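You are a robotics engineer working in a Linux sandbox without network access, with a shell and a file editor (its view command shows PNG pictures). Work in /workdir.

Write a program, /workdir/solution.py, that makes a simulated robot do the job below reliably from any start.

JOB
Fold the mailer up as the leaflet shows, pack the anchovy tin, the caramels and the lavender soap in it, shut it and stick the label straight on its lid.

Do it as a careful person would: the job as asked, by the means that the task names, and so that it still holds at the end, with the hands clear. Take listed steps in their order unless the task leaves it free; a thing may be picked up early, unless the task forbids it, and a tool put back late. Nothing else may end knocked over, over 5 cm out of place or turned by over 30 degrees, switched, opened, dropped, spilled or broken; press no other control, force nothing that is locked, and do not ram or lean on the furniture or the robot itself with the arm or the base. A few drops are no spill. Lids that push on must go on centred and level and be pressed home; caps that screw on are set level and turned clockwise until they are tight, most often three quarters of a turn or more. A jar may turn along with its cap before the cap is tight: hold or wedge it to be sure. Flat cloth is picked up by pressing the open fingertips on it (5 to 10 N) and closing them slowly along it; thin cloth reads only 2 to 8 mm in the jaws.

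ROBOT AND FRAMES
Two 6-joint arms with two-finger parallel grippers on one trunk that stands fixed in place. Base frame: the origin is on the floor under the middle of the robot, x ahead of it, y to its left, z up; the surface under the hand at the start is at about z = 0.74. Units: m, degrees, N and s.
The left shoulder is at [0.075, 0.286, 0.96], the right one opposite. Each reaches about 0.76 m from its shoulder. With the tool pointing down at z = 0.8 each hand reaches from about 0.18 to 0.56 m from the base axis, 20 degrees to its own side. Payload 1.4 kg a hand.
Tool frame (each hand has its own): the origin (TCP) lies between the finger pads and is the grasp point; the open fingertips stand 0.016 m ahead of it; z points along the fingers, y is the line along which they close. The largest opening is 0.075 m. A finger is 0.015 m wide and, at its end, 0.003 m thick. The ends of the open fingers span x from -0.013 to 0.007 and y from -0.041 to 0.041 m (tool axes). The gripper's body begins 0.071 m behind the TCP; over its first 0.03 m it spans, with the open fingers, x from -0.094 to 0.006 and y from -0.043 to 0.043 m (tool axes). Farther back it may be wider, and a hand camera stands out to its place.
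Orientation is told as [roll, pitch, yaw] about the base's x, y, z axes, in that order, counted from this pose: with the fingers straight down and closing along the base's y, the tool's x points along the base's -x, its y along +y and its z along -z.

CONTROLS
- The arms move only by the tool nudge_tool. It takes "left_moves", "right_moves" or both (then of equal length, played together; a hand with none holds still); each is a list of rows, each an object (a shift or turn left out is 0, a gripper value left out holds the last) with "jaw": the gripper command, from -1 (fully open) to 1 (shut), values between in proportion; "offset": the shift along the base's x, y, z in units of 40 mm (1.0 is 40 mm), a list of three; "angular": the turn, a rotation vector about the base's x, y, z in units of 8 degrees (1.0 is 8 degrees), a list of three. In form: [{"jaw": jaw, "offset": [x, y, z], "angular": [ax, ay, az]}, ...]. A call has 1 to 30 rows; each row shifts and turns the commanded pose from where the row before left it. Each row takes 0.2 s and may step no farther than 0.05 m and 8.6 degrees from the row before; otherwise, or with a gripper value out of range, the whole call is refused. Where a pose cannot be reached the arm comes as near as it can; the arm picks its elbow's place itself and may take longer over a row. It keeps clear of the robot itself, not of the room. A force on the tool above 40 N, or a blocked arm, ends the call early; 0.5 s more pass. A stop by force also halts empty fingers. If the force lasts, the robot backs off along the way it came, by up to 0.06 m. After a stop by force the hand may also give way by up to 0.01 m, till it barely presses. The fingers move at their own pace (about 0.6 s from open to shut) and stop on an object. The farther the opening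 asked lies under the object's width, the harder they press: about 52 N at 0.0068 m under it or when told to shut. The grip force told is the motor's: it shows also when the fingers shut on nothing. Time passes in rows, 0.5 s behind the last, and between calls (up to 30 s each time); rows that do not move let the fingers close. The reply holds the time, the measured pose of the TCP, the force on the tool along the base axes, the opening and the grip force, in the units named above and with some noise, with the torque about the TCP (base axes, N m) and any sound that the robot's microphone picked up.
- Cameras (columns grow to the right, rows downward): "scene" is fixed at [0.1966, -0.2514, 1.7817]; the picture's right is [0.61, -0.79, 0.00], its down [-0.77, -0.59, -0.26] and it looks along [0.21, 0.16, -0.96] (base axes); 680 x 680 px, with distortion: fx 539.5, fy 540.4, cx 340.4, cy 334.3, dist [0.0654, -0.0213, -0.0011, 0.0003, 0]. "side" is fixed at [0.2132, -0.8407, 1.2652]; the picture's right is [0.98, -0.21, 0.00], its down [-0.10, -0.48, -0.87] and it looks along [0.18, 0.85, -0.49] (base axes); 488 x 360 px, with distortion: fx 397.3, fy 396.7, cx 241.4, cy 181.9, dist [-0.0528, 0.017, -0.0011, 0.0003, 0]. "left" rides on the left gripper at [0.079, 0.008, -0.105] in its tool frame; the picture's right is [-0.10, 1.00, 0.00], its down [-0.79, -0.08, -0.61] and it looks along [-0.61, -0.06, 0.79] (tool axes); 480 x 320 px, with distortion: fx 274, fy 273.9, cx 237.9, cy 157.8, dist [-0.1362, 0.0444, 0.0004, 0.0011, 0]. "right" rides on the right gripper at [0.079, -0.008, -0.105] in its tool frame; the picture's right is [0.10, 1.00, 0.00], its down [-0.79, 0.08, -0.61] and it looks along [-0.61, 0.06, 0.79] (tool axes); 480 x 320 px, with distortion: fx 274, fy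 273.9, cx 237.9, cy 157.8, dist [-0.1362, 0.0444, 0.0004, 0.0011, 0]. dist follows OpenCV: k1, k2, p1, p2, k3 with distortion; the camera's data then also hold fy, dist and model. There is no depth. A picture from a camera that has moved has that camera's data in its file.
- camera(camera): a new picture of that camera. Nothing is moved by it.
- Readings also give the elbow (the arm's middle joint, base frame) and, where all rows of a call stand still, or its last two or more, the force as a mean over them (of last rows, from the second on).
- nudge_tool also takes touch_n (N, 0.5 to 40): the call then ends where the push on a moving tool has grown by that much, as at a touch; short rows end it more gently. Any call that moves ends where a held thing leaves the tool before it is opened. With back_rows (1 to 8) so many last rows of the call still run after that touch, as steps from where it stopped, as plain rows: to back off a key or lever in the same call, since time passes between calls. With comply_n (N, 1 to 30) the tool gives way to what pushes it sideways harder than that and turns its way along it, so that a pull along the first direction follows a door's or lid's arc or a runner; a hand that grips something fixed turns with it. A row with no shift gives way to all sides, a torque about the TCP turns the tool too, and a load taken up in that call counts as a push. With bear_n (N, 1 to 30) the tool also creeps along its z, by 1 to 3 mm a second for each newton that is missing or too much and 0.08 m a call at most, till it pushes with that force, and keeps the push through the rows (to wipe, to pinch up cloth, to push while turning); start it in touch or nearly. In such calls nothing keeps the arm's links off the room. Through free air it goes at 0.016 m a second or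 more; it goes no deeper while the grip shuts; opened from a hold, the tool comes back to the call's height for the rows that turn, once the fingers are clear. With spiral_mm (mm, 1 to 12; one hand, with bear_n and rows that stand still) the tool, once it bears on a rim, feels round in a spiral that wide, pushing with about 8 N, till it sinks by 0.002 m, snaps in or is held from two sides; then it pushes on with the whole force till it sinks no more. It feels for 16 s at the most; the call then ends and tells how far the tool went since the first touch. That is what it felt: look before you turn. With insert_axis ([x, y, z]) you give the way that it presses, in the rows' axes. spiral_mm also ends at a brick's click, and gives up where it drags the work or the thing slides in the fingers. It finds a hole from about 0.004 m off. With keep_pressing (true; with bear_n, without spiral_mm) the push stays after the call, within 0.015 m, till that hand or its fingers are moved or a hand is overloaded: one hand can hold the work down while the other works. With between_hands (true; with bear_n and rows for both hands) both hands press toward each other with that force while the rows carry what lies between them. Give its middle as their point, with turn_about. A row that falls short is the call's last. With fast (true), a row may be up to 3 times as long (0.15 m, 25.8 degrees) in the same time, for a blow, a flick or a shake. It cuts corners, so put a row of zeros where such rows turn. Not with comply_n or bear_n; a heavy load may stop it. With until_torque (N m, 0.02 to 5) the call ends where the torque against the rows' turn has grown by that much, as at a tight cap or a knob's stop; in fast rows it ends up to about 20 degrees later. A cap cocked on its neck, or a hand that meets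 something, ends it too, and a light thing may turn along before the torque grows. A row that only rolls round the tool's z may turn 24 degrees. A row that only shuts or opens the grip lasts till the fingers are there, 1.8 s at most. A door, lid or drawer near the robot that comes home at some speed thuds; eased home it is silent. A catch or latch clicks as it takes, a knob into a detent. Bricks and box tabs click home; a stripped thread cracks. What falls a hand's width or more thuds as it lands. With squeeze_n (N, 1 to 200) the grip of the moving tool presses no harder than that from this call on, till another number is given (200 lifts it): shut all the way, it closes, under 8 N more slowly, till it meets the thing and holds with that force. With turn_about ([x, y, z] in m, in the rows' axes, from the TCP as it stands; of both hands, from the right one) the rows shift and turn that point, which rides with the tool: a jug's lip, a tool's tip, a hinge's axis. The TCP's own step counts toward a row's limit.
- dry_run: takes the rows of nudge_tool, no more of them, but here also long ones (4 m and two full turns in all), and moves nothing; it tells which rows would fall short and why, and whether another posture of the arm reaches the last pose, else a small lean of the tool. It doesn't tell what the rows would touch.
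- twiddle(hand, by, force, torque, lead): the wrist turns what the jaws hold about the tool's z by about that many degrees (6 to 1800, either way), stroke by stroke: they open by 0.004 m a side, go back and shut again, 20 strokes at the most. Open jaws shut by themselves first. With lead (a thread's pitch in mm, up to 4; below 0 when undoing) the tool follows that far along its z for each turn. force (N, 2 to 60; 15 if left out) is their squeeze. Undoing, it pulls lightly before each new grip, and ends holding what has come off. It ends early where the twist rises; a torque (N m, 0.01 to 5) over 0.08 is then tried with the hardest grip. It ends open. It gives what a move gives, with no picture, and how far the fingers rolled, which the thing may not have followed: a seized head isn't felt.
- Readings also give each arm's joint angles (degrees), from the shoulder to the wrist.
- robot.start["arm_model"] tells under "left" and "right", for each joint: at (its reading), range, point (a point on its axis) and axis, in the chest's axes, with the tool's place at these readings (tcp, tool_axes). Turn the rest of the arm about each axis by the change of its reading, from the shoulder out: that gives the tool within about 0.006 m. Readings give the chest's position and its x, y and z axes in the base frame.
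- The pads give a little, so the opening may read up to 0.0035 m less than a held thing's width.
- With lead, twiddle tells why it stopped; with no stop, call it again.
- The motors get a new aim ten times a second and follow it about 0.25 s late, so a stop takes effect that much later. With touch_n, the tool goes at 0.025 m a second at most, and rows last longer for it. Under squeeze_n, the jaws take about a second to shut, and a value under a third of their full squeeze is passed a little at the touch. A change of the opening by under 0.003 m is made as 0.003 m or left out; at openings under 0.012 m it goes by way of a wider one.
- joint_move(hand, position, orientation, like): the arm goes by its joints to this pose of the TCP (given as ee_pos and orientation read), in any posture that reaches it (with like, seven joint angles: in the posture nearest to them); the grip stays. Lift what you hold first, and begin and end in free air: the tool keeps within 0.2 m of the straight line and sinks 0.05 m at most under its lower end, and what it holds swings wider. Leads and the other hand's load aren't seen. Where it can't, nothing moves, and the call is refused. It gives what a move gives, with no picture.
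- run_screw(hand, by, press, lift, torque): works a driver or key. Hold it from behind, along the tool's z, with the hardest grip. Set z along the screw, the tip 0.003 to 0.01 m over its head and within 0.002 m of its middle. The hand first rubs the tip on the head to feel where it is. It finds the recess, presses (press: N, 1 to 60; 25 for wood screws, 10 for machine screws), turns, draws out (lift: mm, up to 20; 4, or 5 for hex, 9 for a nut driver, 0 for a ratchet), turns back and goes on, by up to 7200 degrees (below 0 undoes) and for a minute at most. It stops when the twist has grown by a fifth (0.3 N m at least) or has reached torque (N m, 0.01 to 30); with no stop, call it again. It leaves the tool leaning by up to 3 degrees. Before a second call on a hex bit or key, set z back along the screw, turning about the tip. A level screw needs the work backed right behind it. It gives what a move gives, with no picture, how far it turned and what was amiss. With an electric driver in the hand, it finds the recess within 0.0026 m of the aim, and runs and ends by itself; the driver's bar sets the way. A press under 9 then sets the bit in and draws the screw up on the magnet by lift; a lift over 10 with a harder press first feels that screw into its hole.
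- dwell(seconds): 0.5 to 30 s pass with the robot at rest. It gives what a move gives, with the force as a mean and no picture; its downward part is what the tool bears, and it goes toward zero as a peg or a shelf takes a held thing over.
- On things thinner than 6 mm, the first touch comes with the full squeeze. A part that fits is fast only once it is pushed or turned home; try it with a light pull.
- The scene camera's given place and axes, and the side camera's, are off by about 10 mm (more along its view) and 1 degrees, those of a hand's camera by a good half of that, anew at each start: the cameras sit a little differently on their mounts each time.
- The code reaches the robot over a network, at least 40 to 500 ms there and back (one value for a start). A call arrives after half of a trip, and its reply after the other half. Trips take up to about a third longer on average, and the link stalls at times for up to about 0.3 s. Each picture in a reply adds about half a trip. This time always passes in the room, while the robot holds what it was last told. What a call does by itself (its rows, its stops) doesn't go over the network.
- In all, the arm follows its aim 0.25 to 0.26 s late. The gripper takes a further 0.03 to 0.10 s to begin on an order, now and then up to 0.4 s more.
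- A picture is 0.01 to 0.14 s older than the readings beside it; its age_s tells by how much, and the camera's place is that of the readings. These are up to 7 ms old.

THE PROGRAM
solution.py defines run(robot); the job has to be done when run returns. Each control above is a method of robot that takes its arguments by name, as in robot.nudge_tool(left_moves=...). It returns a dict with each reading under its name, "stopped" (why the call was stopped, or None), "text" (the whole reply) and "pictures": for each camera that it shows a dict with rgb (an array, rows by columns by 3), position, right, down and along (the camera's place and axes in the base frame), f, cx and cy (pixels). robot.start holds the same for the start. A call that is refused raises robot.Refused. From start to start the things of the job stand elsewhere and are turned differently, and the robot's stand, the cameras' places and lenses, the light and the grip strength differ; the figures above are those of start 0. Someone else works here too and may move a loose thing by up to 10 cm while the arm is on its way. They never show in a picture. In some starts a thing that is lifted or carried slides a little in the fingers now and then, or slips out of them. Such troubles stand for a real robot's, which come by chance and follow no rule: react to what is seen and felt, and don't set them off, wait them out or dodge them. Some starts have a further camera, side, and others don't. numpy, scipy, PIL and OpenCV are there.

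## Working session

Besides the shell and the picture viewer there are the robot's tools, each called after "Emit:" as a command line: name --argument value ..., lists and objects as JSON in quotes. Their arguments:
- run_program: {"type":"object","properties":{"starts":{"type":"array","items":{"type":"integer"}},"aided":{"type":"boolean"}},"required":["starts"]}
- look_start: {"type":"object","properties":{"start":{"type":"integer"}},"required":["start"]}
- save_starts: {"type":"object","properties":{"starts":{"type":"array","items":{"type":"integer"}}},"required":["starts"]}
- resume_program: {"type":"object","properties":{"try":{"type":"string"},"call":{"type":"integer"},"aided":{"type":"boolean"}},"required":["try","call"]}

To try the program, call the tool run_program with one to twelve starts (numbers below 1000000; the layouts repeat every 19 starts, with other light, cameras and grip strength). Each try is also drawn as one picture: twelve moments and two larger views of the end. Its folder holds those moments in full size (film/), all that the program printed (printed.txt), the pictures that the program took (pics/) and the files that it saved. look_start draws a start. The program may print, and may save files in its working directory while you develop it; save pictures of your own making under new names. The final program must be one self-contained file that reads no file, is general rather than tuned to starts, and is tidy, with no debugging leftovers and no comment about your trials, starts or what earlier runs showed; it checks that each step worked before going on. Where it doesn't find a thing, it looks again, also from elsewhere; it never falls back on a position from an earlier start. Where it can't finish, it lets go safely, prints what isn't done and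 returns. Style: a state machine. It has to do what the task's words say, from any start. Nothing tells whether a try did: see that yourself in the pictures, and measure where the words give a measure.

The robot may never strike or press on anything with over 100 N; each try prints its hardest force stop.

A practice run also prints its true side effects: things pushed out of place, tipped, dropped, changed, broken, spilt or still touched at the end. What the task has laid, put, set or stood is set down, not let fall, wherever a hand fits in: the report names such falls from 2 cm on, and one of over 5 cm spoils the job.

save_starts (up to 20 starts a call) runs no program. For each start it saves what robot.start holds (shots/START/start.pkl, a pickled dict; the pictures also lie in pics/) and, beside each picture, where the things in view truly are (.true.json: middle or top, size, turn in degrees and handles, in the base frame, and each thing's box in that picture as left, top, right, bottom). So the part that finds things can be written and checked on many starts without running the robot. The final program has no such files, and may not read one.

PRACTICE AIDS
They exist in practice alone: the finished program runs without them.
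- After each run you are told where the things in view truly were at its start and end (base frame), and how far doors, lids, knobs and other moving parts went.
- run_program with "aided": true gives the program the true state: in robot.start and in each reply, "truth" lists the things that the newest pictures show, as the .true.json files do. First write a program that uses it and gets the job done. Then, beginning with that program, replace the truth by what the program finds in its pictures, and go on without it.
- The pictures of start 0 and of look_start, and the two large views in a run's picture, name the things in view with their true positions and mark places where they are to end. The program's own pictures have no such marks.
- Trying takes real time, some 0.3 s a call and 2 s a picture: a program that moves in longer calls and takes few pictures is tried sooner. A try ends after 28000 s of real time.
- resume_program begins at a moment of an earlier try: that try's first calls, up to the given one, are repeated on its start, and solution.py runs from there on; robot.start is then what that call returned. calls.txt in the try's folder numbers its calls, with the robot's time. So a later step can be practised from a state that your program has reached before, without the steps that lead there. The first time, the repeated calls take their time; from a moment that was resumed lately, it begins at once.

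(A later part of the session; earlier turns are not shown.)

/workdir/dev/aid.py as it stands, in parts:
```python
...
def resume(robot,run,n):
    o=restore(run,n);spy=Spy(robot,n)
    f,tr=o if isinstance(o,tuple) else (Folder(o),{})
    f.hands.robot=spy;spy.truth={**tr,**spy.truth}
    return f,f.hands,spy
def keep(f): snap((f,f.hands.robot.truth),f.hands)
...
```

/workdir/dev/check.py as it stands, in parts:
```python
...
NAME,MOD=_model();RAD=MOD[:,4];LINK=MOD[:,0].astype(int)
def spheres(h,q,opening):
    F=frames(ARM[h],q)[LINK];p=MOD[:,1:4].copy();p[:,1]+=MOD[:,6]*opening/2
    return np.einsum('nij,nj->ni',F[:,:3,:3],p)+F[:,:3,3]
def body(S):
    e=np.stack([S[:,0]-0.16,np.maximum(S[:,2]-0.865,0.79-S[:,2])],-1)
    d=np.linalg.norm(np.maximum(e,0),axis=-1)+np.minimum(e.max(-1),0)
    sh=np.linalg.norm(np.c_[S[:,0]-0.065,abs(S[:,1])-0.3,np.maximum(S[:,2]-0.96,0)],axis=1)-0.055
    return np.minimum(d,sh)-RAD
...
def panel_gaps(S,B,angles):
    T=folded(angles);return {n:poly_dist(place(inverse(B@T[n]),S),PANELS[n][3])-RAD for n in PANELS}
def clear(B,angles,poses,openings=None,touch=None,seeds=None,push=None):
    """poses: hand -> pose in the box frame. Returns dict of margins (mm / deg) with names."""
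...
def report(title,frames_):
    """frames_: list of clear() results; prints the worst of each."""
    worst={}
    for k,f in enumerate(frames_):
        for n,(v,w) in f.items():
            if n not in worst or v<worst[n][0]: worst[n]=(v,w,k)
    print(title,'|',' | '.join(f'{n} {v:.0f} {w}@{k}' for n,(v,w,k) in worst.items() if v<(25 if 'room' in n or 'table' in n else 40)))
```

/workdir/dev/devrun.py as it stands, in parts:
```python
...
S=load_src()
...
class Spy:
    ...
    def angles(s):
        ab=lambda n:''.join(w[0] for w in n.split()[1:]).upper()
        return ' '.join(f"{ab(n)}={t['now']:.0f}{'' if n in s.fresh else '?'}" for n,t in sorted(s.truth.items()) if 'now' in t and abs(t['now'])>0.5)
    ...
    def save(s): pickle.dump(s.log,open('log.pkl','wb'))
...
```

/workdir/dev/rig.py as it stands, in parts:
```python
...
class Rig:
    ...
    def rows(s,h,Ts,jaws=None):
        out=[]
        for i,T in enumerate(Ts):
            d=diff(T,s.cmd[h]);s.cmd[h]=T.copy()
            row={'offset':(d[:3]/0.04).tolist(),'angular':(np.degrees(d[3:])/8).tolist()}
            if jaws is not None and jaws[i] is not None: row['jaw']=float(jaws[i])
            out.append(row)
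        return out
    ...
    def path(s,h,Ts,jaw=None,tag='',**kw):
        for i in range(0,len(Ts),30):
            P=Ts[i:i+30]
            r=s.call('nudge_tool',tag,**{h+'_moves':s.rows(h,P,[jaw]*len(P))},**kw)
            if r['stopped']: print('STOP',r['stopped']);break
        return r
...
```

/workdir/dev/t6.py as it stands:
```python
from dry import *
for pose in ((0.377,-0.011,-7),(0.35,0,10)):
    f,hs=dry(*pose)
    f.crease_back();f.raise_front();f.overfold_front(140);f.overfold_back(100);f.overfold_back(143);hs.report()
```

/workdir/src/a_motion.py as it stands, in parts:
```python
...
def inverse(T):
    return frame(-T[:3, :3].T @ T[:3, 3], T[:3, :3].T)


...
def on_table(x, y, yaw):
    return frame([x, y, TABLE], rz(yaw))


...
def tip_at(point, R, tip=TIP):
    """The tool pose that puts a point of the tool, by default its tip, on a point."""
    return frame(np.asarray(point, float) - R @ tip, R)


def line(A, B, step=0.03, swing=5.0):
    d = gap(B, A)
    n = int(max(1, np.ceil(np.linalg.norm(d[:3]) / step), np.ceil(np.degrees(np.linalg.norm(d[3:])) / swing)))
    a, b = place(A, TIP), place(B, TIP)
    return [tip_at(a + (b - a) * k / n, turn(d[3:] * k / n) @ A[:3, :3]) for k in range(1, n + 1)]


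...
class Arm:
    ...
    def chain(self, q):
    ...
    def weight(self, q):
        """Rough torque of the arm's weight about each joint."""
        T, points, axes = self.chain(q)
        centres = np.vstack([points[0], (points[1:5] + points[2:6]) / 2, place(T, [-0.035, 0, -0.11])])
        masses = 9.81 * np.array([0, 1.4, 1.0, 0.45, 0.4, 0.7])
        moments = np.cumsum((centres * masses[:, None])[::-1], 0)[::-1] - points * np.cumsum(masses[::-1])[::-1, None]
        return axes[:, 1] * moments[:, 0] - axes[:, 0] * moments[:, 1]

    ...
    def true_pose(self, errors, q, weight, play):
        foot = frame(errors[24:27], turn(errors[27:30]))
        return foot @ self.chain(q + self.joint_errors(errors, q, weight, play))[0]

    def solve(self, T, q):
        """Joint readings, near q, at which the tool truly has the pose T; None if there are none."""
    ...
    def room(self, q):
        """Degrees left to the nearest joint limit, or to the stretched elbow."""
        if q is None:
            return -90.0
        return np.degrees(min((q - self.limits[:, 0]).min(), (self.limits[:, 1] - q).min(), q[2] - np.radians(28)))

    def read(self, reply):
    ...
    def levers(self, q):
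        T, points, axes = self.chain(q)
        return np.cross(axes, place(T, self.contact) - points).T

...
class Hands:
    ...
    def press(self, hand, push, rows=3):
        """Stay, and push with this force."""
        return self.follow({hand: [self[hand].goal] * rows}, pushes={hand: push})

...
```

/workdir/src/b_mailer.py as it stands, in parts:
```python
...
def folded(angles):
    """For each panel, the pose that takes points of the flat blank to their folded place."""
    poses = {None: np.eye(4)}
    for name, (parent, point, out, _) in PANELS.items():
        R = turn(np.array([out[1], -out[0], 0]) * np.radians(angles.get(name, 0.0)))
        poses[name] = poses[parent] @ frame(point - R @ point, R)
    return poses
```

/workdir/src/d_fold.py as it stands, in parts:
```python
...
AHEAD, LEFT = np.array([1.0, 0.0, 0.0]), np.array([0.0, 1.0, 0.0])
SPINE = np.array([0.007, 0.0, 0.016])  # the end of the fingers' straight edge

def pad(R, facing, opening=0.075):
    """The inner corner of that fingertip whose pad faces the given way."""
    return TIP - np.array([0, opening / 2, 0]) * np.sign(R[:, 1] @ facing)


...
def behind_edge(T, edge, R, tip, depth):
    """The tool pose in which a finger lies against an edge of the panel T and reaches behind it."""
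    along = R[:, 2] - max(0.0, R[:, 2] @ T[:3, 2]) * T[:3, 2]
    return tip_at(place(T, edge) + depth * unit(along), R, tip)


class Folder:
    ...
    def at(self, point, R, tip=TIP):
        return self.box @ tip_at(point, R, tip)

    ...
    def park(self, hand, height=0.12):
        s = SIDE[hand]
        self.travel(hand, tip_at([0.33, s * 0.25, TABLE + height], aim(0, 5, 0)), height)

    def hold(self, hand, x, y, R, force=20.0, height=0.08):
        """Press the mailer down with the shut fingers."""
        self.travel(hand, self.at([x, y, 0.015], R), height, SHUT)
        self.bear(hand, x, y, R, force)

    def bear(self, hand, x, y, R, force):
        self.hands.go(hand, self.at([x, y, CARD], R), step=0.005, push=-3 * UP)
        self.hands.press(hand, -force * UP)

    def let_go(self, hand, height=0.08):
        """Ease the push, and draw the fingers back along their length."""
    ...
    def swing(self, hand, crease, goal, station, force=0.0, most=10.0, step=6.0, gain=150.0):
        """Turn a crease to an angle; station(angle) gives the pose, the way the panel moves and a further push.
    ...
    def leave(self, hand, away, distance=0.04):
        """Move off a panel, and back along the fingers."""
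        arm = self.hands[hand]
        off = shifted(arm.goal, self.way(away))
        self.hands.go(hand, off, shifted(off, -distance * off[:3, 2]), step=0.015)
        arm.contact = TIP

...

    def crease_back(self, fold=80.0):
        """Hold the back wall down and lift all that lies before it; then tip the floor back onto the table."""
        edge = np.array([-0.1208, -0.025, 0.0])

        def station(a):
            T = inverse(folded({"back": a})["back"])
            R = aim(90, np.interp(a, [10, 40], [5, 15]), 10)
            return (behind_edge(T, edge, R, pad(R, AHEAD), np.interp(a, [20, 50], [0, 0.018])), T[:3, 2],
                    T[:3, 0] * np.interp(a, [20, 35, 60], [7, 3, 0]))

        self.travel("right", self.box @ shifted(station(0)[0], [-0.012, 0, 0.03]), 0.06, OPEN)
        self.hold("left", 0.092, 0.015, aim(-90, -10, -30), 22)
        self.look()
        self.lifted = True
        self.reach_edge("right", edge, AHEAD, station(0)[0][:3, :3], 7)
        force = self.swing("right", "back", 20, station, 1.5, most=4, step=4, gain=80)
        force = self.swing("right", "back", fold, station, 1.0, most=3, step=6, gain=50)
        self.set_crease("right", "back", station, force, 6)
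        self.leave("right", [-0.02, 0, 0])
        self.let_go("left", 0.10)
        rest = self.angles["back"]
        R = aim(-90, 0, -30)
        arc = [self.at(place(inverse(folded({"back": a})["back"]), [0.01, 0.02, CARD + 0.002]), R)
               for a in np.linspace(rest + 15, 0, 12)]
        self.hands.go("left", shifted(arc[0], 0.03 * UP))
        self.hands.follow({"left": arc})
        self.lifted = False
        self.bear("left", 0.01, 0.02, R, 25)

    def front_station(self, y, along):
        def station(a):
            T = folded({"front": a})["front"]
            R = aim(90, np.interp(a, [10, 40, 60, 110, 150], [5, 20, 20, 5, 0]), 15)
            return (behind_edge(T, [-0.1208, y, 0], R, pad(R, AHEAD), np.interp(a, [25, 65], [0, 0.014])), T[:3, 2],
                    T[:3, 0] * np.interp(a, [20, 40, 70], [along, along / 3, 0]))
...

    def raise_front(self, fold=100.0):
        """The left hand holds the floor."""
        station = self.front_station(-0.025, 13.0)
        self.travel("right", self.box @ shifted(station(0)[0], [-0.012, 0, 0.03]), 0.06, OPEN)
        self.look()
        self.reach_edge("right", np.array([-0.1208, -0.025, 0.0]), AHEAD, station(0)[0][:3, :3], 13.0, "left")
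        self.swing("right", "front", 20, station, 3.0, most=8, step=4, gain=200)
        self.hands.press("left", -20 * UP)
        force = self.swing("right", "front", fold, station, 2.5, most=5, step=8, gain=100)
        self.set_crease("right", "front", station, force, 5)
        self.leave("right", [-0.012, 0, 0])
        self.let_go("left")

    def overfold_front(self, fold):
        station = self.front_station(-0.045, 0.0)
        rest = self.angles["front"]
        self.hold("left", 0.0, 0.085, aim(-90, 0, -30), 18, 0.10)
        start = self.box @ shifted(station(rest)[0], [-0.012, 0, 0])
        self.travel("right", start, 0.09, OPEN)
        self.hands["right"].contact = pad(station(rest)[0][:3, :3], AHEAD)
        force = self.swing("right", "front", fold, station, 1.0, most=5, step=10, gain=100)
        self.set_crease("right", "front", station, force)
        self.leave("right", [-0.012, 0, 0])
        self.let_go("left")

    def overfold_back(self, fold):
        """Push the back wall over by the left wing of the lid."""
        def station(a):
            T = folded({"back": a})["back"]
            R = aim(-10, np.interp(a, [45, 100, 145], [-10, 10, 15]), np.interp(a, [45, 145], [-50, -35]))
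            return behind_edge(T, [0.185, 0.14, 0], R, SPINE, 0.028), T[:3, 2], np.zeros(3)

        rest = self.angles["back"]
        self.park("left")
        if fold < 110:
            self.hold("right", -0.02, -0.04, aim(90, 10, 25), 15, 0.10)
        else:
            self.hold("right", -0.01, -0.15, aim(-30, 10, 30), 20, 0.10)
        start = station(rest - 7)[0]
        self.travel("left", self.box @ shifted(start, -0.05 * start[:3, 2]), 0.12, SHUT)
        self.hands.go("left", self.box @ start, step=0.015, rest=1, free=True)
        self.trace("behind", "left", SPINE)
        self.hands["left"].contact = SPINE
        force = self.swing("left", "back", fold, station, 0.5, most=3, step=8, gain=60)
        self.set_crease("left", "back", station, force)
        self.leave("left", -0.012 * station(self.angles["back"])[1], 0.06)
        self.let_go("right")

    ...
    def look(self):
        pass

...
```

```bash
cd /workdir; cat > solution.py <<'EOF'
import sys,re; sys.path.insert(0,'/workdir/dev')
from aid import *
from check import spheres,RAD,NAME
def run(robot):
    f,hs,spy=resume(robot,23,77)
    L,Rr=hs['left'],hs['right'];rng=np.random.default_rng(1)
    hs.go('left',tip_at([0.36,0.27,0.9],aim(0,5,0)),jaw=SHUT)
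    A=spheres('right',Rr.q,0);qc=Rr.solve(Rr.true_pose(Rr.errors,Rr.q,Rr.weight(Rr.q),0),Rr.q)
    qc=Rr.goal_q+Rr.levers(Rr.q).T@Rr.push/STIFFNESS;C=spheres('right',qc,0);print('dq',np.degrees(qc-Rr.q),'moved',np.linalg.norm(A-C,axis=1).max())
    def dist(S,X):
        d=np.linalg.norm(S[:,None]-X[None],axis=-1)-RAD[:,None]-RAD;a,b=np.unravel_index(d.argmin(),d.shape);return f'{d.min()*1e3:.0f} {NAME[a]}/{NAME[b]}'
    n=0
    while n<22:
        R=aim(rng.uniform(-100,60),rng.uniform(0,25),rng.uniform(-35,0));p=np.array([rng.uniform(0.3,0.48),0.12,rng.uniform(0.76,0.95)])
        P=line(L.goal,tip_at(p,R),1,60)[-1:]+[tip_at(p-[0,0.008*k,0],R) for k in range(1,30)]
        Q=[];q=L.q
        for T in P:
            q=L.solve(T,q)
            if L.room(q)<5: break
            Q.append(q)
        if len(Q)<30: continue
        n+=1;T=L.command;rows=[]
        for q in Q:
            X=L.chain(q)[0];s=gap(X,T);T=X;rows.append({"offset":(s[:3]/0.04).tolist(),"angular":(np.degrees(s[3:])/8).tolist()})
        t=robot.dry_run(left_moves=rows)['text']
        m=re.search(r'left hand would fall short.*?\(row (\d+): ([^;]*); short by ([\d.]+)',t)
        k=int(m.group(1))-1 if m else 29;S_=spheres('left',Q[k],0)
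        print(k,m.group(2)[-12:] if m else None,'| actual',dist(S_,A),'| commanded',dist(S_,C))
EOF
```

```text
(no output)
```

Emit:
resume_program --try "runs/023_start5" --call 77 --aided true

```text
start 5: the program ran to its end; ended at 124 s after 23 calls; force stops 0; side effects: gp box is still touched; picture: runs/024_start5/film.png
truly, at the start (base frame, m): mailer middle [0.387, -0.059, 0.741], turned -102.0 degrees; anchovy tin middle [0.393, 0.273, 0.749], turned -74.0 degrees; mailer inside top [0.391, -0.06, 0.743], turned -102.0 degrees; caramels middle [0.613, 0.199, 0.749], turned 107.0 degrees; lavender soap middle [0.326, -0.37, 0.749], turned 77.0 degrees; label middle [0.448, -0.416, 0.815], turned -95.0 degrees; mailer left front ear middle [0.326, 0.078, 0.741], turned to -0.0 degrees (shut 90.0, open 0.0); mailer front wall middle [0.299, -0.04, 0.741], turned to 0.0 degrees (shut 90.0, open 0.0); mailer left outer wall middle [0.415, 0.068, 0.741], turned to -0.0 degrees (shut 90.0, open 0.0); mailer right front ear middle [0.274, -0.159, 0.741], turned to -0.0 degrees (shut 90.0, open 0.0); mailer left wall top middle [0.422, 0.102, 0.741], turned to 0.0 degrees (shut 90.0, open 0.0); mailer right outer wall middle [0.359, -0.186, 0.741], turned to -0.0 degrees (shut 90.0, open 0.0); mailer right wall top middle [0.352, -0.22, 0.741], turned to 0.0 degrees (shut 90.0, open 0.0); mailer left inner wall middle [0.429, 0.135, 0.741], turned to 0.0 degrees (shut 90.0, open 0.0); mailer right inner wall middle [0.345, -0.254, 0.741], turned to 0.0 degrees (shut 90.0, open 0.0); mailer right back ear middle [0.448, -0.197, 0.741], turned to 0.0 degrees (shut 90.0, open 0.0)
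truly, at the end (base frame, m): mailer middle [0.378, -0.011, 0.741], turned -97.0 degrees; anchovy tin middle [0.393, 0.273, 0.749], turned -74.0 degrees; mailer inside top [0.382, -0.011, 0.743], turned -97.0 degrees; caramels middle [0.613, 0.199, 0.749], turned 107.0 degrees; lavender soap middle [0.326, -0.37, 0.749], turned 77.0 degrees; label middle [0.448, -0.416, 0.815], turned -95.0 degrees; mailer back wall middle [0.468, -0.022, 0.742], turned to 0.0 degrees (shut 90.0, open 0.0); mailer right outer wall middle [0.362, -0.14, 0.742], turned to 0.0 degrees (shut 90.0, open 0.0); mailer right back ear middle [0.452, -0.142, 0.742], turned to 0.0 degrees (shut 90.0, open 0.0); mailer front wall middle [0.288, 0.0, 0.742], turned to 0.0 degrees (shut 90.0, open 0.0); mailer right wall top middle [0.358, -0.174, 0.742], turned to -0.0 degrees (shut 90.0, open 0.0); mailer right front ear middle [0.275, -0.12, 0.742], turned to 0.0 degrees (shut 90.0, open 0.0); mailer lid middle [0.556, -0.033, 0.742], turned to -0.1 degrees (shut 90.0, open 0.0); mailer left outer wall middle [0.394, 0.118, 0.742], turned to 0.0 degrees (shut 90.0, open 0.0); mailer left back ear middle [0.481, 0.099, 0.742], turned to 0.0 degrees (shut 90.0, open 0.0); mailer right lid wing middle [0.543, -0.142, 0.742], turned to 0.0 degrees (shut 90.0, open 0.0)
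truly, parts that move: mailer left front ear turns from 90 (shut) to 0 (open) degrees: -0 at the start, -0 to -0 on the way, 0 at the end; mailer front wall turns from 90 (shut) to 0 (open) degrees: 0 at the start, 0 to 12.4 on the way, 0 at the end; mailer left outer wall turns from 90 (shut) to 0 (open) degrees: -0 at the start, -0 to -0 on the way, 0 at the end; mailer right front ear turns from 90 (shut) to 0 (open) degrees: -0 at the start, -0 to -0 on the way, 0 at the end; mailer left wall top turns from 90 (shut) to 0 (open) degrees: 0 at the start, 0 to 0 on the way, -0 at the end; mailer right outer wall turns from 90 (shut) to 0 (open) degrees: -0 at the start, -0 to -0 on the way, 0 at the end; mailer right wall top turns from 90 (shut) to 0 (open) degrees: 0 at the start, 0 to 0 on the way, -0 at the end; mailer left inner wall turns from 90 (shut) to 0 (open) degrees: 0 at the start, 0 to 0 on the way, -0 at the end
dq [ 0.5  6.7  2.6 -0.  12.4 -2.9] moved 0.08901785666005274
23 he other arm | actual -14 tip/rail | commanded 6 tip/j5
20 he other arm | actual -13 finger/body | commanded -0 rail/j4
25 he other arm | actual -15 tip/wrist | commanded -3 tip/j5
21 he other arm | actual 10 rail/j4 | commanded 6 body/j4
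29 None | actual 27 body/fore | commanded 25 finger/fore
26 he other arm | actual -19 finger/body | commanded -9 tip/body
27 he other arm | actual 6 body/fore | commanded 10 body/fore
22 he other arm | actual 9 body/fore | commanded 11 body/fore
26 he other arm | actual -18 finger/rail | commanded -4 finger/j5
27 he other arm | actual -11 rail/fore | commanded -7 rail/fore
26 he other arm | actual -9 finger/stalk | commanded 10 rail/fore
28 he other arm | actual -24 finger/cam | commanded -5 tip/cam
22 he other arm | actual -16 tip/body | commanded 13 tip/j5
19 he other arm | actual -7 body/j4 | commanded -1 finger/j4
24 he other arm | actual -13 body/j4 | commanded -2 finger/j4
21 he other arm | actual 15 rail/j4 | commanded 4 finger/j4
23 he other arm | actual -1 tip/cam | commanded 34 rail/fore
23 he other arm | actual -18 finger/body | commanded -0 body/j4
26 he other arm | actual -20 finger/body | commanded -13 cam/j4
29 None | actual 1 finger/j4 | commanded 10 body/fore
21 he other arm | actual -24 body/j4 | commanded 5 finger/j4
26 he other arm | actual -9 rail/j4 | commanded -0 body/j4
```

```bash
cd /workdir; cat > dev/opt.py <<'EOF'
from check import *
W=dict(room=1.5,robot=1.0,table=2.0,card=1.5,hands=1.0)
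def worst(frames_):
    return min((v*W[n.split()[-1]],f'{n} {v:.0f} {w}@{k}') for k,f in enumerate(frames_) for n,(v,w) in f.items())
def search(title,fn,x0,steps,lo,hi,cap=40,cost=lambda x:0,n=160,seed=0):
    """fn(x) -> list of clear() results."""
    rng=np.random.default_rng(seed);x=np.array(x0,float);steps=np.array(steps,float)
    sc=lambda x:min(cap,worst(fn(x))[0])-cost(x);b=sc(x)
    for i in range(n):
        y=np.clip(x+steps*rng.integers(-2,3,len(x))*(rng.random(len(x))<0.4),lo,hi)
        if (y==x).all(): continue
        s=sc(y)
        if s>b: x,b=y,s
    report(f'{title} {x.tolist()} score {b:.0f}',fn(x));return x
EOF
cat > dev/t7.py <<'EOF'
from opt import *
Bs=[on_table(0.377,-0.011,-7),on_table(0.365,0,6)]
def cb(x):
    X,Y,w,ah,le,Yp,lp=x;out=[]
    for B in Bs:
      for a,H in ((0,18),(45,12),(75,12)):
        T=inverse(folded({'back':a})['back']);R=aim(90,np.interp(a,[10,40],[5,15]),lp)
        P=behind_edge(T,[-0.1208,Yp/1e3,0],R,pad(R,AHEAD),np.interp(a,[20,50],[0,0.018]));I=inverse(T)
        out.append(clear(B@T,{'back':a},{'right':I@P,'left':I@tip_at([X/1e3,Y/1e3,CARD],aim(w,ah,le))},{'right':0.075},{'right':['front'],'left':['back','lid','floor']},push={'left':I[:3,:3]@[0,0,-H],'right':I[:3,:3]@([6,0,2] if a<10 else [1,0,0])}))
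    return out
for w in (-60,60): search('cb',cb,[90,20,w,0,-25,-35,15],[5,5,10,5,5,5,5],[80,0,-150,-30,-45,-60,0],[95,60,85,30,0,-18,35],cost=lambda x:0.25*(x[1]-x[5]),n=90)
def rf(x):
    X,Y,w,ah,le,Yp,lp=x;out=[]
    for B in Bs:
      for a,H in ((10,25),(50,14),(90,14)):
        T=folded({'front':a})['front'];R=aim(90,np.interp(a,[10,40,60,110,150],[5,20,20,5,0]),lp)
        P=behind_edge(T,[-0.1208,Yp/1e3,0],R,pad(R,AHEAD),np.interp(a,[25,65],[0,0.014]))
        out.append(clear(B,{'front':a,'back':45},{'right':P,'left':tip_at([X/1e3,Y/1e3,CARD],aim(w,ah,le))},{'right':0.075},{'right':['front'],'left':['floor']},push={'left':[-5*(a<20),0,-H],'right':[12,0,4] if a<20 else [4,0,0]}))
    return out
for w in (-20,60): search('rf',rf,[15,20,w,0,-25,-25,15],[5,5,10,5,5,5,5],[-10,-10,-150,-30,-45,-60,0],[25,60,85,30,0,-18,35],cost=lambda x:0.5*(x[1]-x[5]),n=90)
EOF
cd dev; time python3 t7.py
```

```text
cb [95.0, 20.0, -50.0, 0.0, -45.0, -18.0, 35.0] score 30 | l table 23 cam@0 | l card 27 cam/left back ear@4
cb [90.0, 5.0, 60.0, -5.0, -30.0, -40.0, 35.0] score 10 | l table 16 finger@4 | l card 14 finger/left wing@4 | hands 26 cam/tip@2
rf [15.0, 50.0, -20.0, 5.0, -25.0, -18.0, 35.0] score -5 | r card 39 cam/right front ear@0 | l robot 29 cam@3 | l card 19 cam/left front ear@5 | hands 30 rail/finger@0
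rf [15.0, 50.0, 70.0, 5.0, -35.0, -28.0, 35.0] score -21 | l room 16 j5@3 | l table 9 finger@0 | l card 13 finger/left back ear@0 | hands 24 cam/finger@3
real	0m36.321s
user	0m35.675s
sys	0m0.523s
```

```bash
cd /workdir; cat > dev/t7.py <<'EOF'
from opt import *
Bs=[on_table(0.377,-0.011,-7),on_table(0.365,0,6)]
w_=0.04
def cb(x):
    X,Y,w,ah,le,Yp,lp,wp=x;out=[]
    for B in Bs:
      for a,H in ((0,18),(45,12),(75,12)):
        T=inverse(folded({'back':a})['back']);R=aim(wp,np.interp(a,[10,40],[10,15]),lp)
        P=behind_edge(T,[-0.1208,Yp/1e3,0],R,pad(R,AHEAD,w_),np.interp(a,[20,50],[0,0.018]));I=inverse(T)
        out.append(clear(B@T,{'back':a},{'right':I@P,'left':I@tip_at([X/1e3,Y/1e3,CARD],aim(w,ah,le))},{'right':w_},{'right':['front'],'left':['back','lid','floor']},push={'left':I[:3,:3]@[0,0,-H],'right':I[:3,:3]@([6,0,2] if a<10 else [1,0,0])}))
    return out
def rf(x):
    X,Y,w,ah,le,Yp,lp,wp=x;out=[]
    for B in Bs:
      for a,H in ((10,25),(50,14),(90,14)):
        T=folded({'front':a})['front'];R=aim(wp,np.interp(a,[10,40,60,110,150],[10,20,20,5,0]),lp)
        P=behind_edge(T,[-0.1208,Yp/1e3,0],R,pad(R,AHEAD,w_),np.interp(a,[25,65],[0,0.014]))
        out.append(clear(B,{'front':a,'back':45},{'right':P,'left':tip_at([X/1e3,Y/1e3,CARD],aim(w,ah,le))},{'right':w_},{'right':['front'],'left':['floor']},push={'left':[-5*(a<20),0,-H],'right':[12,0,4] if a<20 else [4,0,0]}))
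    return out
import sys
if sys.argv[1]=='cb':
  for w,wp in ((-60,90),(-50,-70),(60,-70)): search('cb',cb,[90,20,w,0,-25,-35,15,wp],[5,5,10,5,5,5,5,5],[80,0,-150,-30,-40,-60,0,wp-10],[95,60,85,30,0,-18,30,wp+5],cost=lambda x:0.25*(x[1]-x[5]),n=150)
else:
  for w,wp in ((-20,90),(-20,-70),(60,-70)): search('rf',rf,[15,20,w,0,-25,-25,15,wp],[5,5,10,5,5,5,5,5],[-10,-10,-150,-30,-40,-60,0,wp-10],[25,60,85,30,0,-18,30,wp+5],cost=lambda x:0.5*(x[1]-x[5]),n=150)
EOF
cd dev; (python3 t7.py cb & python3 t7.py rf; wait)
```

```text
cb [95.0, 10.0, -60.0, -5.0, -40.0, -18.0, 30.0, 80.0] score 32 | r robot 39 cam@0 | l card 30 cam/left back ear@5
cb [95.0, 0.0, -50.0, -5.0, -35.0, -18.0, 30.0, -65.0] score -2 | r room 1 j5@0 | r robot 25 cam@3 | r table 17 finger@3 | r card 32 body/front@5 | l room 17 j3@2 | l card 8 cam/floor@5
cb [95.0, 0.0, 70.0, -10.0, -30.0, -18.0, 30.0, -65.0] score -2 | r room 1 j5@0 | r robot 25 cam@3 | r table 17 finger@3 | r card 32 body/front@5 | l room 20 j3@1 | l table 14 finger@2 | l card 11 finger/left back ear@2 | hands 12 cam/tip@2
rf [25.0, 0.0, -20.0, 0.0, -30.0, -18.0, 15.0, 80.0] score 1 | r robot 40 rail@3 | l card 8 finger/lid@3 | hands 10 body/finger@5
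rf [20.0, -10.0, -20.0, -5.0, -15.0, -18.0, 30.0, -65.0] score -2 | r room 2 j5@0 | r robot 32 cam@3 | r card 8 finger/right front ear@5 | l card 5 finger/lid@0 | hands 4 body/tip@3
rf [20.0, -10.0, 30.0, 10.0, -30.0, -18.0, 30.0, -65.0] score -2 | r room 2 j5@0 | r robot 32 cam@3 | r card 8 finger/right front ear@5 | l robot 25 cam@3 | l card 14 finger/back@0 | hands 8 body/tip@3
```

```bash
cd /workdir; python3 - <<'EOF'
s=open('src/d_fold.py').read()
s=s.replace('''def pad(R, facing, opening=0.075):''','''PRY_OPENING = 0.04


def jaws_at(opening):
    return 1 - 2 * opening / 0.075


def pad(R, facing, opening=PRY_OPENING):''')
s=s.replace("0.06, OPEN)","0.06, jaws_at(PRY_OPENING))").replace("0.09, OPEN)","0.09, jaws_at(PRY_OPENING))")
s=s.replace("edge = np.array([-0.1208, -0.025, 0.0])","edge = np.array([-0.1208, -0.028, 0.0])")
s=s.replace("R = aim(90, np.interp(a, [10, 40], [5, 15]), 10)","R = aim(87, np.interp(a, [10, 40], [10, 15]), np.interp(a, [10, 40], [20, 30]))")
s=s.replace('self.hold("left", 0.092, 0.015, aim(-90, -10, -30), 22)','self.hold("left", 0.092, 0.015, aim(-60, -5, -38), 18)')
s=s.replace('''        force = self.swing("right", "back", fold, station, 1.0''','''        self.hands.press("left", -12 * UP)
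        force = self.swing("right", "back", fold, station, 1.0''')
s=s.replace("def crease_back(self, fold=80.0)","def crease_back(self, fold=75.0)")
s=s.replace('''        R = aim(-90, 0, -30)
        arc =''','''        R = aim(-20, 0, -30)
        arc =''')
s=s.replace("[0.01, 0.02, CARD + 0.002]","[0.01, 0.015, CARD + 0.002]").replace('self.bear("left", 0.01, 0.02, R, 25)','self.bear("left", 0.01, 0.015, R, 22)')
s=s.replace("R = aim(90, np.interp(a, [10, 40, 60, 110, 150], [5, 20, 20, 5, 0]), 15)","R = aim(87, np.interp(a, [10, 40, 60, 110, 150], [10, 22, 22, 5, 0]), 22)")
s=s.replace("def raise_front(self, fold=100.0)","def raise_front(self, fold=70.0)").replace('self.hands.press("left", -20 * UP)','self.hands.press("left", -15 * UP)')
s=s.replace('self.hold("left", 0.0, 0.085, aim(-90, 0, -30), 18, 0.10)','self.hold("left", 0.015, 0.075, aim(-50, 0, -35), 18, 0.10)')
open('src/d_fold.py','w').write(s)
EOF
cd dev; time python3 t6.py
```

```text
box 0.377 -0.011 -7
  crease_back:148/swing | l card -12 cam/left outer
  crease_back:157 | l card -26 cam/left front ear
  raise_front:174/reach_edge | hands 28 body/finger
  raise_front:175/swing | hands 23 body/finger
  raise_front:179/leave | r robot 23 cam
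  overfold_back:202/park | l room -90  | l card -3 finger/left wing
  overfold_back:208/travel | l room -90 
  overfold_back:209 | l room -90 
  overfold_back:212/swing | l room -90  | l card -3 finger/left wing
  overfold_back:213/set_crease | l room -90  | l card -4 finger/left wing
  overfold_back:214/leave | l room -90  | l card -3 finger/left wing
  overfold_back:215/let_go | l card -3 finger/left wing
box 0.35 0 10
  crease_back:141/travel | r robot 21 finger
  crease_back:145/reach_edge | r robot 10 rail
  crease_back:146/swing | r robot 23 rail
  crease_back:148/swing | l card -12 cam/left outer
  crease_back:157 | l card -26 cam/left front ear
  raise_front:172/travel | r robot 21 finger
  raise_front:174/reach_edge | r robot 11 rail | hands 22 body/finger | l robot 21 cam
  raise_front:175/swing | r robot 21 rail | hands 14 body/finger
  raise_front:176 | hands 28 body/tip
  raise_front:177/swing | r robot 21 rail
  raise_front:178/set_crease | r robot 21 rail
  raise_front:179/leave | r robot 12 rail
  overfold_front:187/travel | r robot 15 rail
  overfold_back:209 | l card 7 finger/left wing
  overfold_back:212/swing | l robot 3 cam | l card -4 finger/left wing
  overfold_back:213/set_crease | l robot 16 cam | l card -4 finger/left wing
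real	0m10.274s
user	0m9.880s
sys	0m0.358s
```

```bash
cd /workdir; cat > dev/t8.py <<'EOF'
from opt import *
import itertools
for pose in ((0.377,-0.011,-7),(0.365,0,6)):
  B=on_table(*pose)
  for a in (35,50,70,100,125,147):
    T=folded({'back':a})['back'];best=[]
    for w,ah,le in itertools.product((-70,-40,-10),range(-20,31,10),range(-60,-9,10)):
        R=aim(w,ah,le);P=behind_edge(T,[0.18,0.14,0],R,SPINE,0.025)
        q=ARM['left'].solve(B@P,SEED['left']);room=ARM['left'].room(q)
        if room<8: continue
        S_=spheres('left',q,0);g=panel_gaps(S_,B,{'back':a,'front':84});fin=(NAME=='tip')|(NAME=='finger')
        card=min(np.where(fin,1,d).min() for d in g.values())*1e3;rob=body(S_).min()*1e3
        cross=np.degrees(np.arcsin(-R[:,2]@T[:3,2]));inward=np.degrees(np.arctan2(R[:,2]@-T[:3,1],abs(R[:,2]@T[:3,0])))
        if card>20 and rob>35 and inward>25: best.append((max(cross,0)-0.1*min(room,25)-0.02*min(inward,50),w,ah,le,round(room),round(cross),round(inward)))
    best.sort();print(pose[2],a,[b[1:] for b in best[:4]])
EOF
cd dev; python3 t8.py
```

```text
-7 35 [(-70, 10, -60, 29, 29, 79), (-40, 10, -60, 27, 29, 79), (-10, 10, -60, 16, 29, 79), (-70, 20, -60, 31, 32, 88)]
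-7 50 [(-70, 0, -60, 24, 19, 66), (-70, 0, -50, 23, 24, 57), (-70, 10, -60, 29, 25, 72), (-40, 10, -60, 29, 25, 72)]
-7 70 [(-70, 0, -60, 28, 10, 62), (-40, 0, -60, 28, 10, 62), (-10, 0, -60, 24, 10, 62), (-70, 0, -50, 32, 13, 52)]
-7 100 [(-70, 0, -60, 28, -5, 60), (-70, 0, -50, 38, -6, 50), (-40, 0, -60, 28, -5, 60), (-40, 0, -50, 38, -6, 50)]
-7 125 [(-70, -10, -60, 28, -23, 70), (-70, -10, -50, 33, -29, 61), (-70, -10, -40, 32, -34, 51), (-70, 0, -60, 28, -17, 65)]
-7 147 [(-70, -20, -50, 25, -41, 85), (-70, -20, -40, 26, -50, 79), (-70, -10, -60, 28, -29, 80), (-70, -10, -50, 37, -38, 74)]
6 35 [(-70, -10, -60, 27, 18, 65), (-40, -10, -60, 27, 18, 65), (-10, -10, -60, 20, 18, 65), (-70, 0, -60, 29, 24, 72)]
6 50 [(-70, -20, -60, 8, 4, 58), (-70, -20, -50, 9, 9, 49), (-70, -10, -60, 27, 12, 62), (-40, -10, -60, 27, 12, 62)]
6 70 [(-70, -20, -50, 16, -5, 49), (-70, -20, -60, 16, -6, 58), (-40, -20, -50, 13, -5, 49), (-40, -20, -60, 13, -6, 58)]
6 100 [(-70, -20, -60, 25, -21, 65), (-70, -20, -50, 28, -23, 55), (-70, -10, -60, 27, -13, 62), (-70, -10, -50, 37, -15, 52)]
6 125 [(-70, -20, -60, 25, -29, 76), (-70, -20, -50, 34, -36, 67), (-70, -20, -40, 36, -42, 57), (-70, -10, -60, 28, -23, 70)]
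6 147 [(-70, -20, -50, 34, -41, 85), (-70, -20, -40, 43, -50, 79), (-70, -20, -30, 42, -59, 71), (-70, -20, -20, 36, -67, 59)]
```

```bash
cd /workdir; python3 - <<'EOF'
s=open('src/d_fold.py').read()
s=s.replace("R = aim(-10, np.interp(a, [45, 100, 145], [-10, 10, 15]), np.interp(a, [45, 145], [-50, -35]))","R = aim(-65, np.interp(a, [35, 70], [10, 0]), np.interp(a, [60, 110], [-58, -45]))")
s=s.replace("[0.185, 0.14, 0], R, SPINE, 0.028","[0.18, 0.14, 0], R, SPINE, 0.025")
s=s.replace('self.hold("left", 0.092, 0.015, aim(-60, -5, -38), 18)','self.hold("left", 0.092, 0.015, aim(-72, -5, -38), 18)')
s=s.replace("def crease_back(self, fold=75.0)","def crease_back(self, fold=72.0)")
s=s.replace('''        R = aim(-20, 0, -30)
        arc =''','''        R = aim(-72, -5, -38)
        arc =''')
s=s.replace('''        self.bear("left", 0.01, 0.015, R, 22)
''','''        self.hands.go("left", self.at([0.01, 0.015, 0.012], aim(-20, 0, -30)))
        self.bear("left", 0.01, 0.015, aim(-20, 0, -30), 22)
''')
open('src/d_fold.py','w').write(s)
EOF
cd dev; sed -i 's/(0.35,0,10)/(0.372,0,5)/' t6.py; python3 t6.py
```

```text
box 0.377 -0.011 -7
  crease_back:148/swing | l card 5 cam/left top
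  crease_back:157 | l card -25 cam/left top
  raise_front:175/reach_edge | hands 28 body/finger
  raise_front:176/swing | hands 23 body/finger
  raise_front:180/leave | r robot 23 cam
  overfold_back:210 | l card -5 finger/left wing
  overfold_back:213/swing | l card -5 finger/left wing
  overfold_back:214/set_crease | l card -5 finger/left wing
  overfold_back:215/leave | l card 2 finger/left wing
box 0.372 0 5
  crease_back:148/swing | l card 5 cam/left top
  crease_back:157 | l card -25 cam/left top
  raise_front:175/reach_edge | hands 24 body/finger
  raise_front:176/swing | hands 15 body/finger
  overfold_back:210 | l card -5 finger/left wing
  overfold_back:213/swing | l card -5 finger/left wing
  overfold_back:214/set_crease | l card -5 finger/left wing
  overfold_back:215/leave | l card 2 finger/left wing
```

```bash
cd /workdir/dev; sed -i 's/itertools.product((-70,-40,-10)/itertools.product((-20,0,20,40)/; s/-0.1\*min(room,25)/-0.1*min(room,25)-0.02*w/' t8.py; python3 t8.py
```

```text
-7 35 [(40, 10, -60, 18, 29, 79), (20, 10, -60, 14, 29, 79), (-20, 10, -60, 19, 29, 79), (0, 10, -60, 14, 29, 79)]
-7 50 [(40, 10, -60, 28, 25, 72), (20, 10, -60, 28, 25, 72), (0, 10, -60, 28, 25, 72), (-20, 10, -60, 29, 25, 72)]
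-7 70 [(40, 0, -60, 27, 10, 62), (20, 0, -60, 24, 10, 62), (0, 0, -60, 23, 10, 62), (-20, 0, -60, 25, 10, 62)]
-7 100 [(40, 0, -60, 28, -5, 60), (40, 0, -50, 38, -6, 50), (40, 0, -40, 38, -8, 40), (40, 0, -30, 36, -9, 30)]
-7 125 [(40, -10, -60, 29, -23, 70), (40, -10, -50, 31, -29, 61), (40, -10, -40, 31, -34, 51), (40, 0, -60, 28, -17, 65)]
-7 147 [(40, -20, -50, 25, -41, 85), (40, -20, -40, 26, -50, 79), (40, -20, -30, 25, -59, 71), (40, -10, -60, 29, -29, 80)]
6 35 [(40, -10, -60, 27, 18, 65), (20, -10, -60, 22, 18, 65), (0, -10, -60, 20, 18, 65), (-20, -10, -60, 22, 18, 65)]
6 50 [(40, -10, -60, 27, 12, 62), (20, -10, -60, 27, 12, 62), (0, -10, -60, 27, 12, 62), (-20, -10, -60, 27, 12, 62)]
6 70 [(40, -20, -50, 17, -5, 49), (40, -20, -60, 16, -6, 58), (40, -20, -40, 16, -3, 39), (20, -20, -50, 14, -5, 49)]
6 100 [(40, -20, -60, 27, -21, 65), (40, -20, -50, 29, -23, 55), (40, -10, -60, 27, -13, 62), (40, -10, -50, 37, -15, 52)]
6 125 [(40, -20, -60, 27, -29, 76), (40, -20, -50, 36, -36, 67), (40, -20, -40, 37, -42, 57), (40, -10, -60, 27, -23, 70)]
6 147 [(40, -20, -50, 35, -41, 85), (40, -20, -40, 45, -50, 79), (40, -20, -30, 44, -59, 71), (40, -20, -20, 38, -67, 59)]
```

```bash
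cd /workdir; python3 - <<'EOF'
s=open('src/d_fold.py').read()
s=s.replace("R = aim(-65, np.interp(a, [35, 70], [10, 0])","R = aim(40, np.interp(a, [35, 70], [10, 0])")
s=s.replace('''        R = aim(-72, -5, -38)
        arc =''','''        R = aim(-75, -10, -10)
        arc =''')
s=s.replace('''        self.leave("right", [-0.02, 0, 0])
        self.let_go("left", 0.10)''','''        self.leave("right", [-0.02, 0, 0])
        self.park("right", 0.17)
        self.let_go("left", 0.10)''')
open('src/d_fold.py','w').write(s)
EOF
cat > solution.py <<'EOF'
import sys; sys.path.insert(0,'/workdir/dev')
from aid import *
def run(robot):
    f,hs,spy=resume(robot,17,24)
    try:
        f.let_go('left');f.look()
        f.crease_back();f.look();keep(f)
        f.raise_front();f.look();keep(f)
        f.overfold_front(140);f.look();keep(f)
        f.overfold_back(100);f.look();keep(f)
        f.overfold_back(145);f.look();keep(f)
    finally: spy.save()
EOF
cd dev; python3 t6.py
```

```text
box 0.377 -0.011 -7
  crease_back:148/swing | l card 5 cam/left top
  crease_back:157 | l room 9 j3
  crease_back:158 | l card -5 finger/floor
  raise_front:176/reach_edge | hands 28 body/finger
  raise_front:177/swing | hands 23 body/finger
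  raise_front:181/leave | r robot 23 cam
  overfold_back:204/park | l room -4 j3
  overfold_back:210/travel | l room 11 j3
  overfold_back:214/swing | l card 2 finger/left wing
  overfold_back:215/set_crease | l card 2 finger/left wing
  overfold_back:216/leave | l room -2 j3
box 0.372 0 5
  crease_back:148/swing | l card 5 cam/left top
  crease_back:158 | l card -5 finger/floor
  raise_front:176/reach_edge | hands 24 body/finger
  raise_front:177/swing | hands 15 body/finger
  overfold_back:214/swing | l card 2 finger/left wing
  overfold_back:215/set_crease | l card 2 finger/left wing
```

```bash
cd /workdir; python3 - <<'EOF'
s=open('src/d_fold.py').read()
s=s.replace('''        self.leave("left", -0.012 * station(self.angles["back"])[1], 0.06)''','''        self.leave("left", 0.05 * LEFT - 0.012 * station(self.angles["back"])[1], 0.0)''')
s=s.replace('''        self.park("left")
        if fold''','''        self.park("left", 0.10)
        if fold''')
s=s.replace("R = aim(-75, -10, -10)","R = aim(-75, -5, -10)")
open('src/d_fold.py','w').write(s)
EOF
cd dev; python3 t6.py | grep -i room
```

```text
  overfold_back:204/park | l room -10 j3
  overfold_back:210/travel | l room 11 j3
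  overfold_back:216/leave | l room -7 j3
```

Emit:
resume_program --try "runs/017_start5" --call 24 --aided true

```text
start 5: the program crashed; ended at 216 s after 114 calls; force stops 0; side effects: gp box is still touched; picture: runs/025_start5/film.png
truly, at the start (base frame, m): mailer middle [0.387, -0.059, 0.741], turned -102.0 degrees; anchovy tin middle [0.393, 0.273, 0.749], turned -74.0 degrees; mailer inside top [0.391, -0.06, 0.743], turned -102.0 degrees; caramels middle [0.613, 0.199, 0.749], turned 107.0 degrees; lavender soap middle [0.326, -0.37, 0.749], turned 77.0 degrees; label middle [0.448, -0.416, 0.815], turned -95.0 degrees; mailer left front ear middle [0.326, 0.078, 0.741], turned to -0.0 degrees (shut 90.0, open 0.0); mailer front wall middle [0.299, -0.04, 0.741], turned to 0.0 degrees (shut 90.0, open 0.0); mailer left outer wall middle [0.415, 0.068, 0.741], turned to -0.0 degrees (shut 90.0, open 0.0); mailer right front ear middle [0.274, -0.159, 0.741], turned to -0.0 degrees (shut 90.0, open 0.0); mailer left wall top middle [0.422, 0.102, 0.741], turned to 0.0 degrees (shut 90.0, open 0.0); mailer right outer wall middle [0.359, -0.186, 0.741], turned to -0.0 degrees (shut 90.0, open 0.0); mailer right wall top middle [0.352, -0.22, 0.741], turned to 0.0 degrees (shut 90.0, open 0.0); mailer left inner wall middle [0.429, 0.135, 0.741], turned to 0.0 degrees (shut 90.0, open 0.0); mailer right inner wall middle [0.345, -0.254, 0.741], turned to 0.0 degrees (shut 90.0, open 0.0); mailer right back ear middle [0.448, -0.197, 0.741], turned to 0.0 degrees (shut 90.0, open 0.0)
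truly, at the end (base frame, m): mailer middle [0.381, -0.011, 0.741], turned -95.0 degrees; anchovy tin middle [0.393, 0.273, 0.749], turned -74.0 degrees; mailer inside top [0.385, -0.011, 0.743], turned -95.0 degrees; caramels middle [0.613, 0.199, 0.749], turned 107.0 degrees; lavender soap middle [0.326, -0.37, 0.749], turned 77.0 degrees; label middle [0.448, -0.416, 0.815], turned -95.0 degrees; mailer front wall middle [0.291, -0.002, 0.741], turned to 0.0 degrees (shut 90.0, open 0.0); mailer right outer wall middle [0.369, -0.14, 0.742], turned to 0.1 degrees (shut 90.0, open 0.0); mailer right front ear middle [0.281, -0.123, 0.742], turned to 0.0 degrees (shut 90.0, open 0.0); mailer right wall top middle [0.365, -0.175, 0.742], turned to -0.0 degrees (shut 90.0, open 0.0); mailer back wall middle [0.471, -0.019, 0.742], turned to 0.0 degrees (shut 90.0, open 0.0); mailer right back ear middle [0.458, -0.14, 0.742], turned to 0.0 degrees (shut 90.0, open 0.0); mailer right inner wall middle [0.362, -0.209, 0.742], turned to -0.0 degrees (shut 90.0, open 0.0); mailer left inner wall middle [0.4, 0.188, 0.742], turned to -0.0 degrees (shut 90.0, open 0.0); mailer left wall top middle [0.397, 0.154, 0.742], turned to -0.0 degrees (shut 90.0, open 0.0); mailer left outer wall middle [0.393, 0.119, 0.742], turned to 0.0 degrees (shut 90.0, open 0.0)
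truly, parts that move: mailer left front ear turns from 90 (shut) to 0 (open) degrees: -0 at the start, -0 to -0 on the way, 0 at the end; mailer front wall turns from 90 (shut) to 0 (open) degrees: 0 at the start, 0 to 0.1 on the way, 0 at the end; mailer left outer wall turns from 90 (shut) to 0 (open) degrees: -0 at the start, -0 to 0.1 on the way, 0 at the end; mailer right front ear turns from 90 (shut) to 0 (open) degrees: -0 at the start, -0 to -0 on the way, 0 at the end; mailer left wall top turns from 90 (shut) to 0 (open) degrees: 0 at the start, 0 to 0 on the way, -0 at the end; mailer right outer wall turns from 90 (shut) to 0 (open) degrees: -0 at the start, -0 to 0.1 on the way, 0.1 at the end; mailer right wall top turns from 90 (shut) to 0 (open) degrees: 0 at the start, 0 to 0 on the way, -0 at the end; mailer left inner wall turns from 90 (shut) to 0 (open) degrees: 0 at the start, 0 to 0 on the way, -0 at the end
] felt [-1.3 -0.9  1.7] |  | 381 -11 741 y-5 t0
[117] swing 84 force 0.0 r [-62.6 -36.8  49.4] miss [-2.9 -3.   0.4] felt [-0.9 -0.7  1.6] |  | 381 -11 741 y-5 t0
[118] swing 93 force 0.0 r [-55.2 -38.1  49.1] miss [-2.3 -1.6  1.2] felt [-1.  -0.9  2.6] |  | 381 -11 741 y-5 t0
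[119] swing 103 force 0.0 r [-47.1 -38.5  48.7] miss [-2.6 -1.   0.8] felt [-0.8 -0.6  1.7] |  | 381 -11 741 y-5 t0
[120] swing 112 force 0.0 r [-39.8 -38.   45.3] miss [-2.2 -1.2  2.1] felt [-0.7 -0.8  2.7] |  | 381 -11 741 y-5 t0
[121] swing 121 force 0.0 r [-34.1 -38.8  42. ] miss [-0.4 -0.   2.2] felt [-0.3 -0.5  2.4] |  | 381 -11 741 y-5 t0
[122] swing 131 force 0.0 r [-26.6 -37.9  37.9] miss [-1.2 -0.3  2. ] felt [-0.1 -0.1  0.8] |  | 381 -11 741 y-5 t0
[123] swing 140 force 0.0 r [-20.2 -36.7  32.7] miss [-1.3 -0.7  1.9] felt [-0.2 -0.3  2.1] |  | 381 -11 741 y-5 t0
[124] held r [-20.1 -37.2  32.8] miss [-1.5 -0.2  1.8] felt [-0.1 -0.1  1.4] |  | 381 -11 741 y-5 t0
[125] eased r [-71.8 -41.8  47.6] miss [2.7 2.  1.6] felt [ 0.3 -0.2  0.6] |  | 381 -11 741 y-5 t0
[131] see  |  | 381 -11 741 y-5 t0
--- snapshot at call 131
Traceback (most recent call last):
  File "solution.py", line 10, in run
    f.overfold_back(100);f.look();keep(f)
    ~~~~~~~~~~~~~~~^^^^^
  File "/workdir/src/d_fold.py", line 210, in overfold_back
    self.travel("left", self.box @ shifted(start, -0.05 * start[:3, 2]), 0.12, SHUT)
    ~~~~~~~~~~~^^^^^^^^^^^^^^^^^^^^^^^^^^^^^^^^^^^^^^^^^^^^^^^^^^^^^^^^^^^^^^^^^^^^^
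  File "/workdir/src/d_fold.py", line 54, in travel
    self.hands.go(hand, above, pose, jaw=jaw, rest=1, free=True)
    ~~~~~~~~~~~~~^^^^^^^^^^^^^^^^^^^^^^^^^^^^^^^^^^^^^^^^^^^^^^^
  File "/workdir/src/a_motion.py", line 334, in go
    return self.follow({hand: path[1:]}, {hand: jaw}, rest, {hand: push}, **options)
           ~~~~~~~~~~~^^^^^^^^^^^^^^^^^^^^^^^^^^^^^^^^^^^^^^^^^^^^^^^^^^^^^^^^^^^^^^
  File "/workdir/src/a_motion.py", line 326, in follow
    commands = {h: self[h].plan(path, (pushes or {}).get(h)) for h, path in paths.items()}
                   ~~~~~~~~~~~~^^^^^^^^^^^^^^^^^^^^^^^^^^^^^
  File "/workdir/src/a_motion.py", line 242, in plan
    raise Trouble(f"the {self.name} hand can't reach {np.round(T[:3, 3], 3)}")
sol.Trouble: the left hand can't reach [0.6 0.1 0.7]
```

```bash
cd /workdir; head -14 runs/025_start5/printed.txt | cut -c1-150; grep -n -A6 "edge" runs/025_start5/printed.txt | tail -8 | cut -c1-150
```

```text
[29] see  |  | 377 -11 741 y-7 t0
[37] see  |  | 377 -11 742 y-7 t0
[41] edge r [-131.4  -27.3    1.4] miss [10.6 -0.7 -1.4] felt [ 9.3  0.4 -5.9] |  | 377 -11 742 y-7 t0
[42] swing 3 force 1.5 r [-83.4 -11.8  26.9] miss [-37.2 -16.2 -16.4] felt [ 2.   0.3 -0.7] |  | 378 -11 742 y-7 t0
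[43] swing 7 force 0.0 r [-79.6 -11.8  34.2] miss [-40.1 -16.2 -13.4] felt [-0.1 -1.3  1.2] |  | 378 -11 742 y-7 t0
[44] swing 10 force 0.0 r [-81.6 -15.8  40.8] miss [-36.7 -12.2  -9.6] felt [-0.3 -1.5  1.8] |  | 378 -11 742 y-7 t0
[45] swing 13 force 0.0 r [-77.8 -16.9  51.9] miss [-38.5 -11.1 -10.4] felt [-0.6 -1.3  1.5] |  | 378 -11 742 y-7 t0
[46] swing 17 force 0.0 r [-77.8 -18.8  60.9] miss [-35.9  -9.2  -9.3] felt [-0.1 -0.7 -0.2] |  | 378 -11 742 y-7 t0
[47] swing 20 force 0.0 r [-73.7 -21.7  71.5] miss [-36.7  -6.3  -9.9] felt [-0.6 -0.5 -0.2] |  | 378 -11 742 y-7 t0
[49] swing 26 force 1.0 r [-72.2 -21.3  84.3] miss [-30.6  -5.3  -9. ] felt [-0.5 -0.4 -0.1] |  | 378 -11 742 y-7 t0
[50] swing 32 force 0.0 r [-75.5 -24.6  89.8] miss [-17.9  -0.2  -1.5] felt [-0.6 -0.4  0.7] |  | 378 -11 742 y-7 t0
[51] swing 37 force 0.0 r [-70.9 -23.4 100.8] miss [-11.4   0.4  -0.2] felt [-0.6 -0.7  1.1] |  | 378 -11 742 y-7 t0
[52] swing 43 force 0.0 r [-61.5 -21.2 109.4] miss [-8.3  0.1  2.3] felt [-1.1 -1.6  2.6] |  | 378 -11 742 y-7 t0
[53] swing 49 force 0.0 r [-50.6 -17.7 120.9] miss [-5.4 -1.7  0.6] felt [-0.6 -1.   1.4] |  | 378 -11 742 y-7 t0
--
24:[80] edge r [-114.4  -25.7    2.1] miss [-6.4  0.7 -2.1] felt [12.4  1.  -5.2] |  | 379 -11 741 y-6 t0
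25-[81] swing 3 force 3.0 r [-48.6  -0.9  37.8] miss [-72.2 -24.1 -34.2] felt [2.3 0.5 2.3] |  | 381 -11 741 y-6 t0
26-[82] swing 7 force 0.0 r [-37.5   2.5  46.1] miss [-83.  -27.5 -38.9] felt [ 0.2  0.5 -3.4] |  | 381 -11 741 y-6 t0
27-[83] swing 10 force 0.0 r [-39.2  -2.   44. ] miss [-80.9 -23.  -33.2] felt [-0.6  0.2 -2.2] |  | 381 -11 741 y-6 t0
28-[84] swing 13 force 0.0 r [-48.  -14.1  36.4] miss [-71.4 -10.9 -22.1] felt [-1.4 -0.2 -0.5] |  | 381 -11 741 y-5 t0
29-[85] swing 17 force 0.0 r [-51.  -16.7  38.3] miss [-67.6  -8.3 -20.5] felt [-1.6 -0.4 -1. ] |  | 381 -11 741 y-5 t0
30-[86] swing 20 force 0.0 r [-52.5 -18.5  40.5] miss [-65.   -6.5 -19.3] felt [-2.4 -0.9  0.2] |  | 381 -11 741 y-5 t0
```

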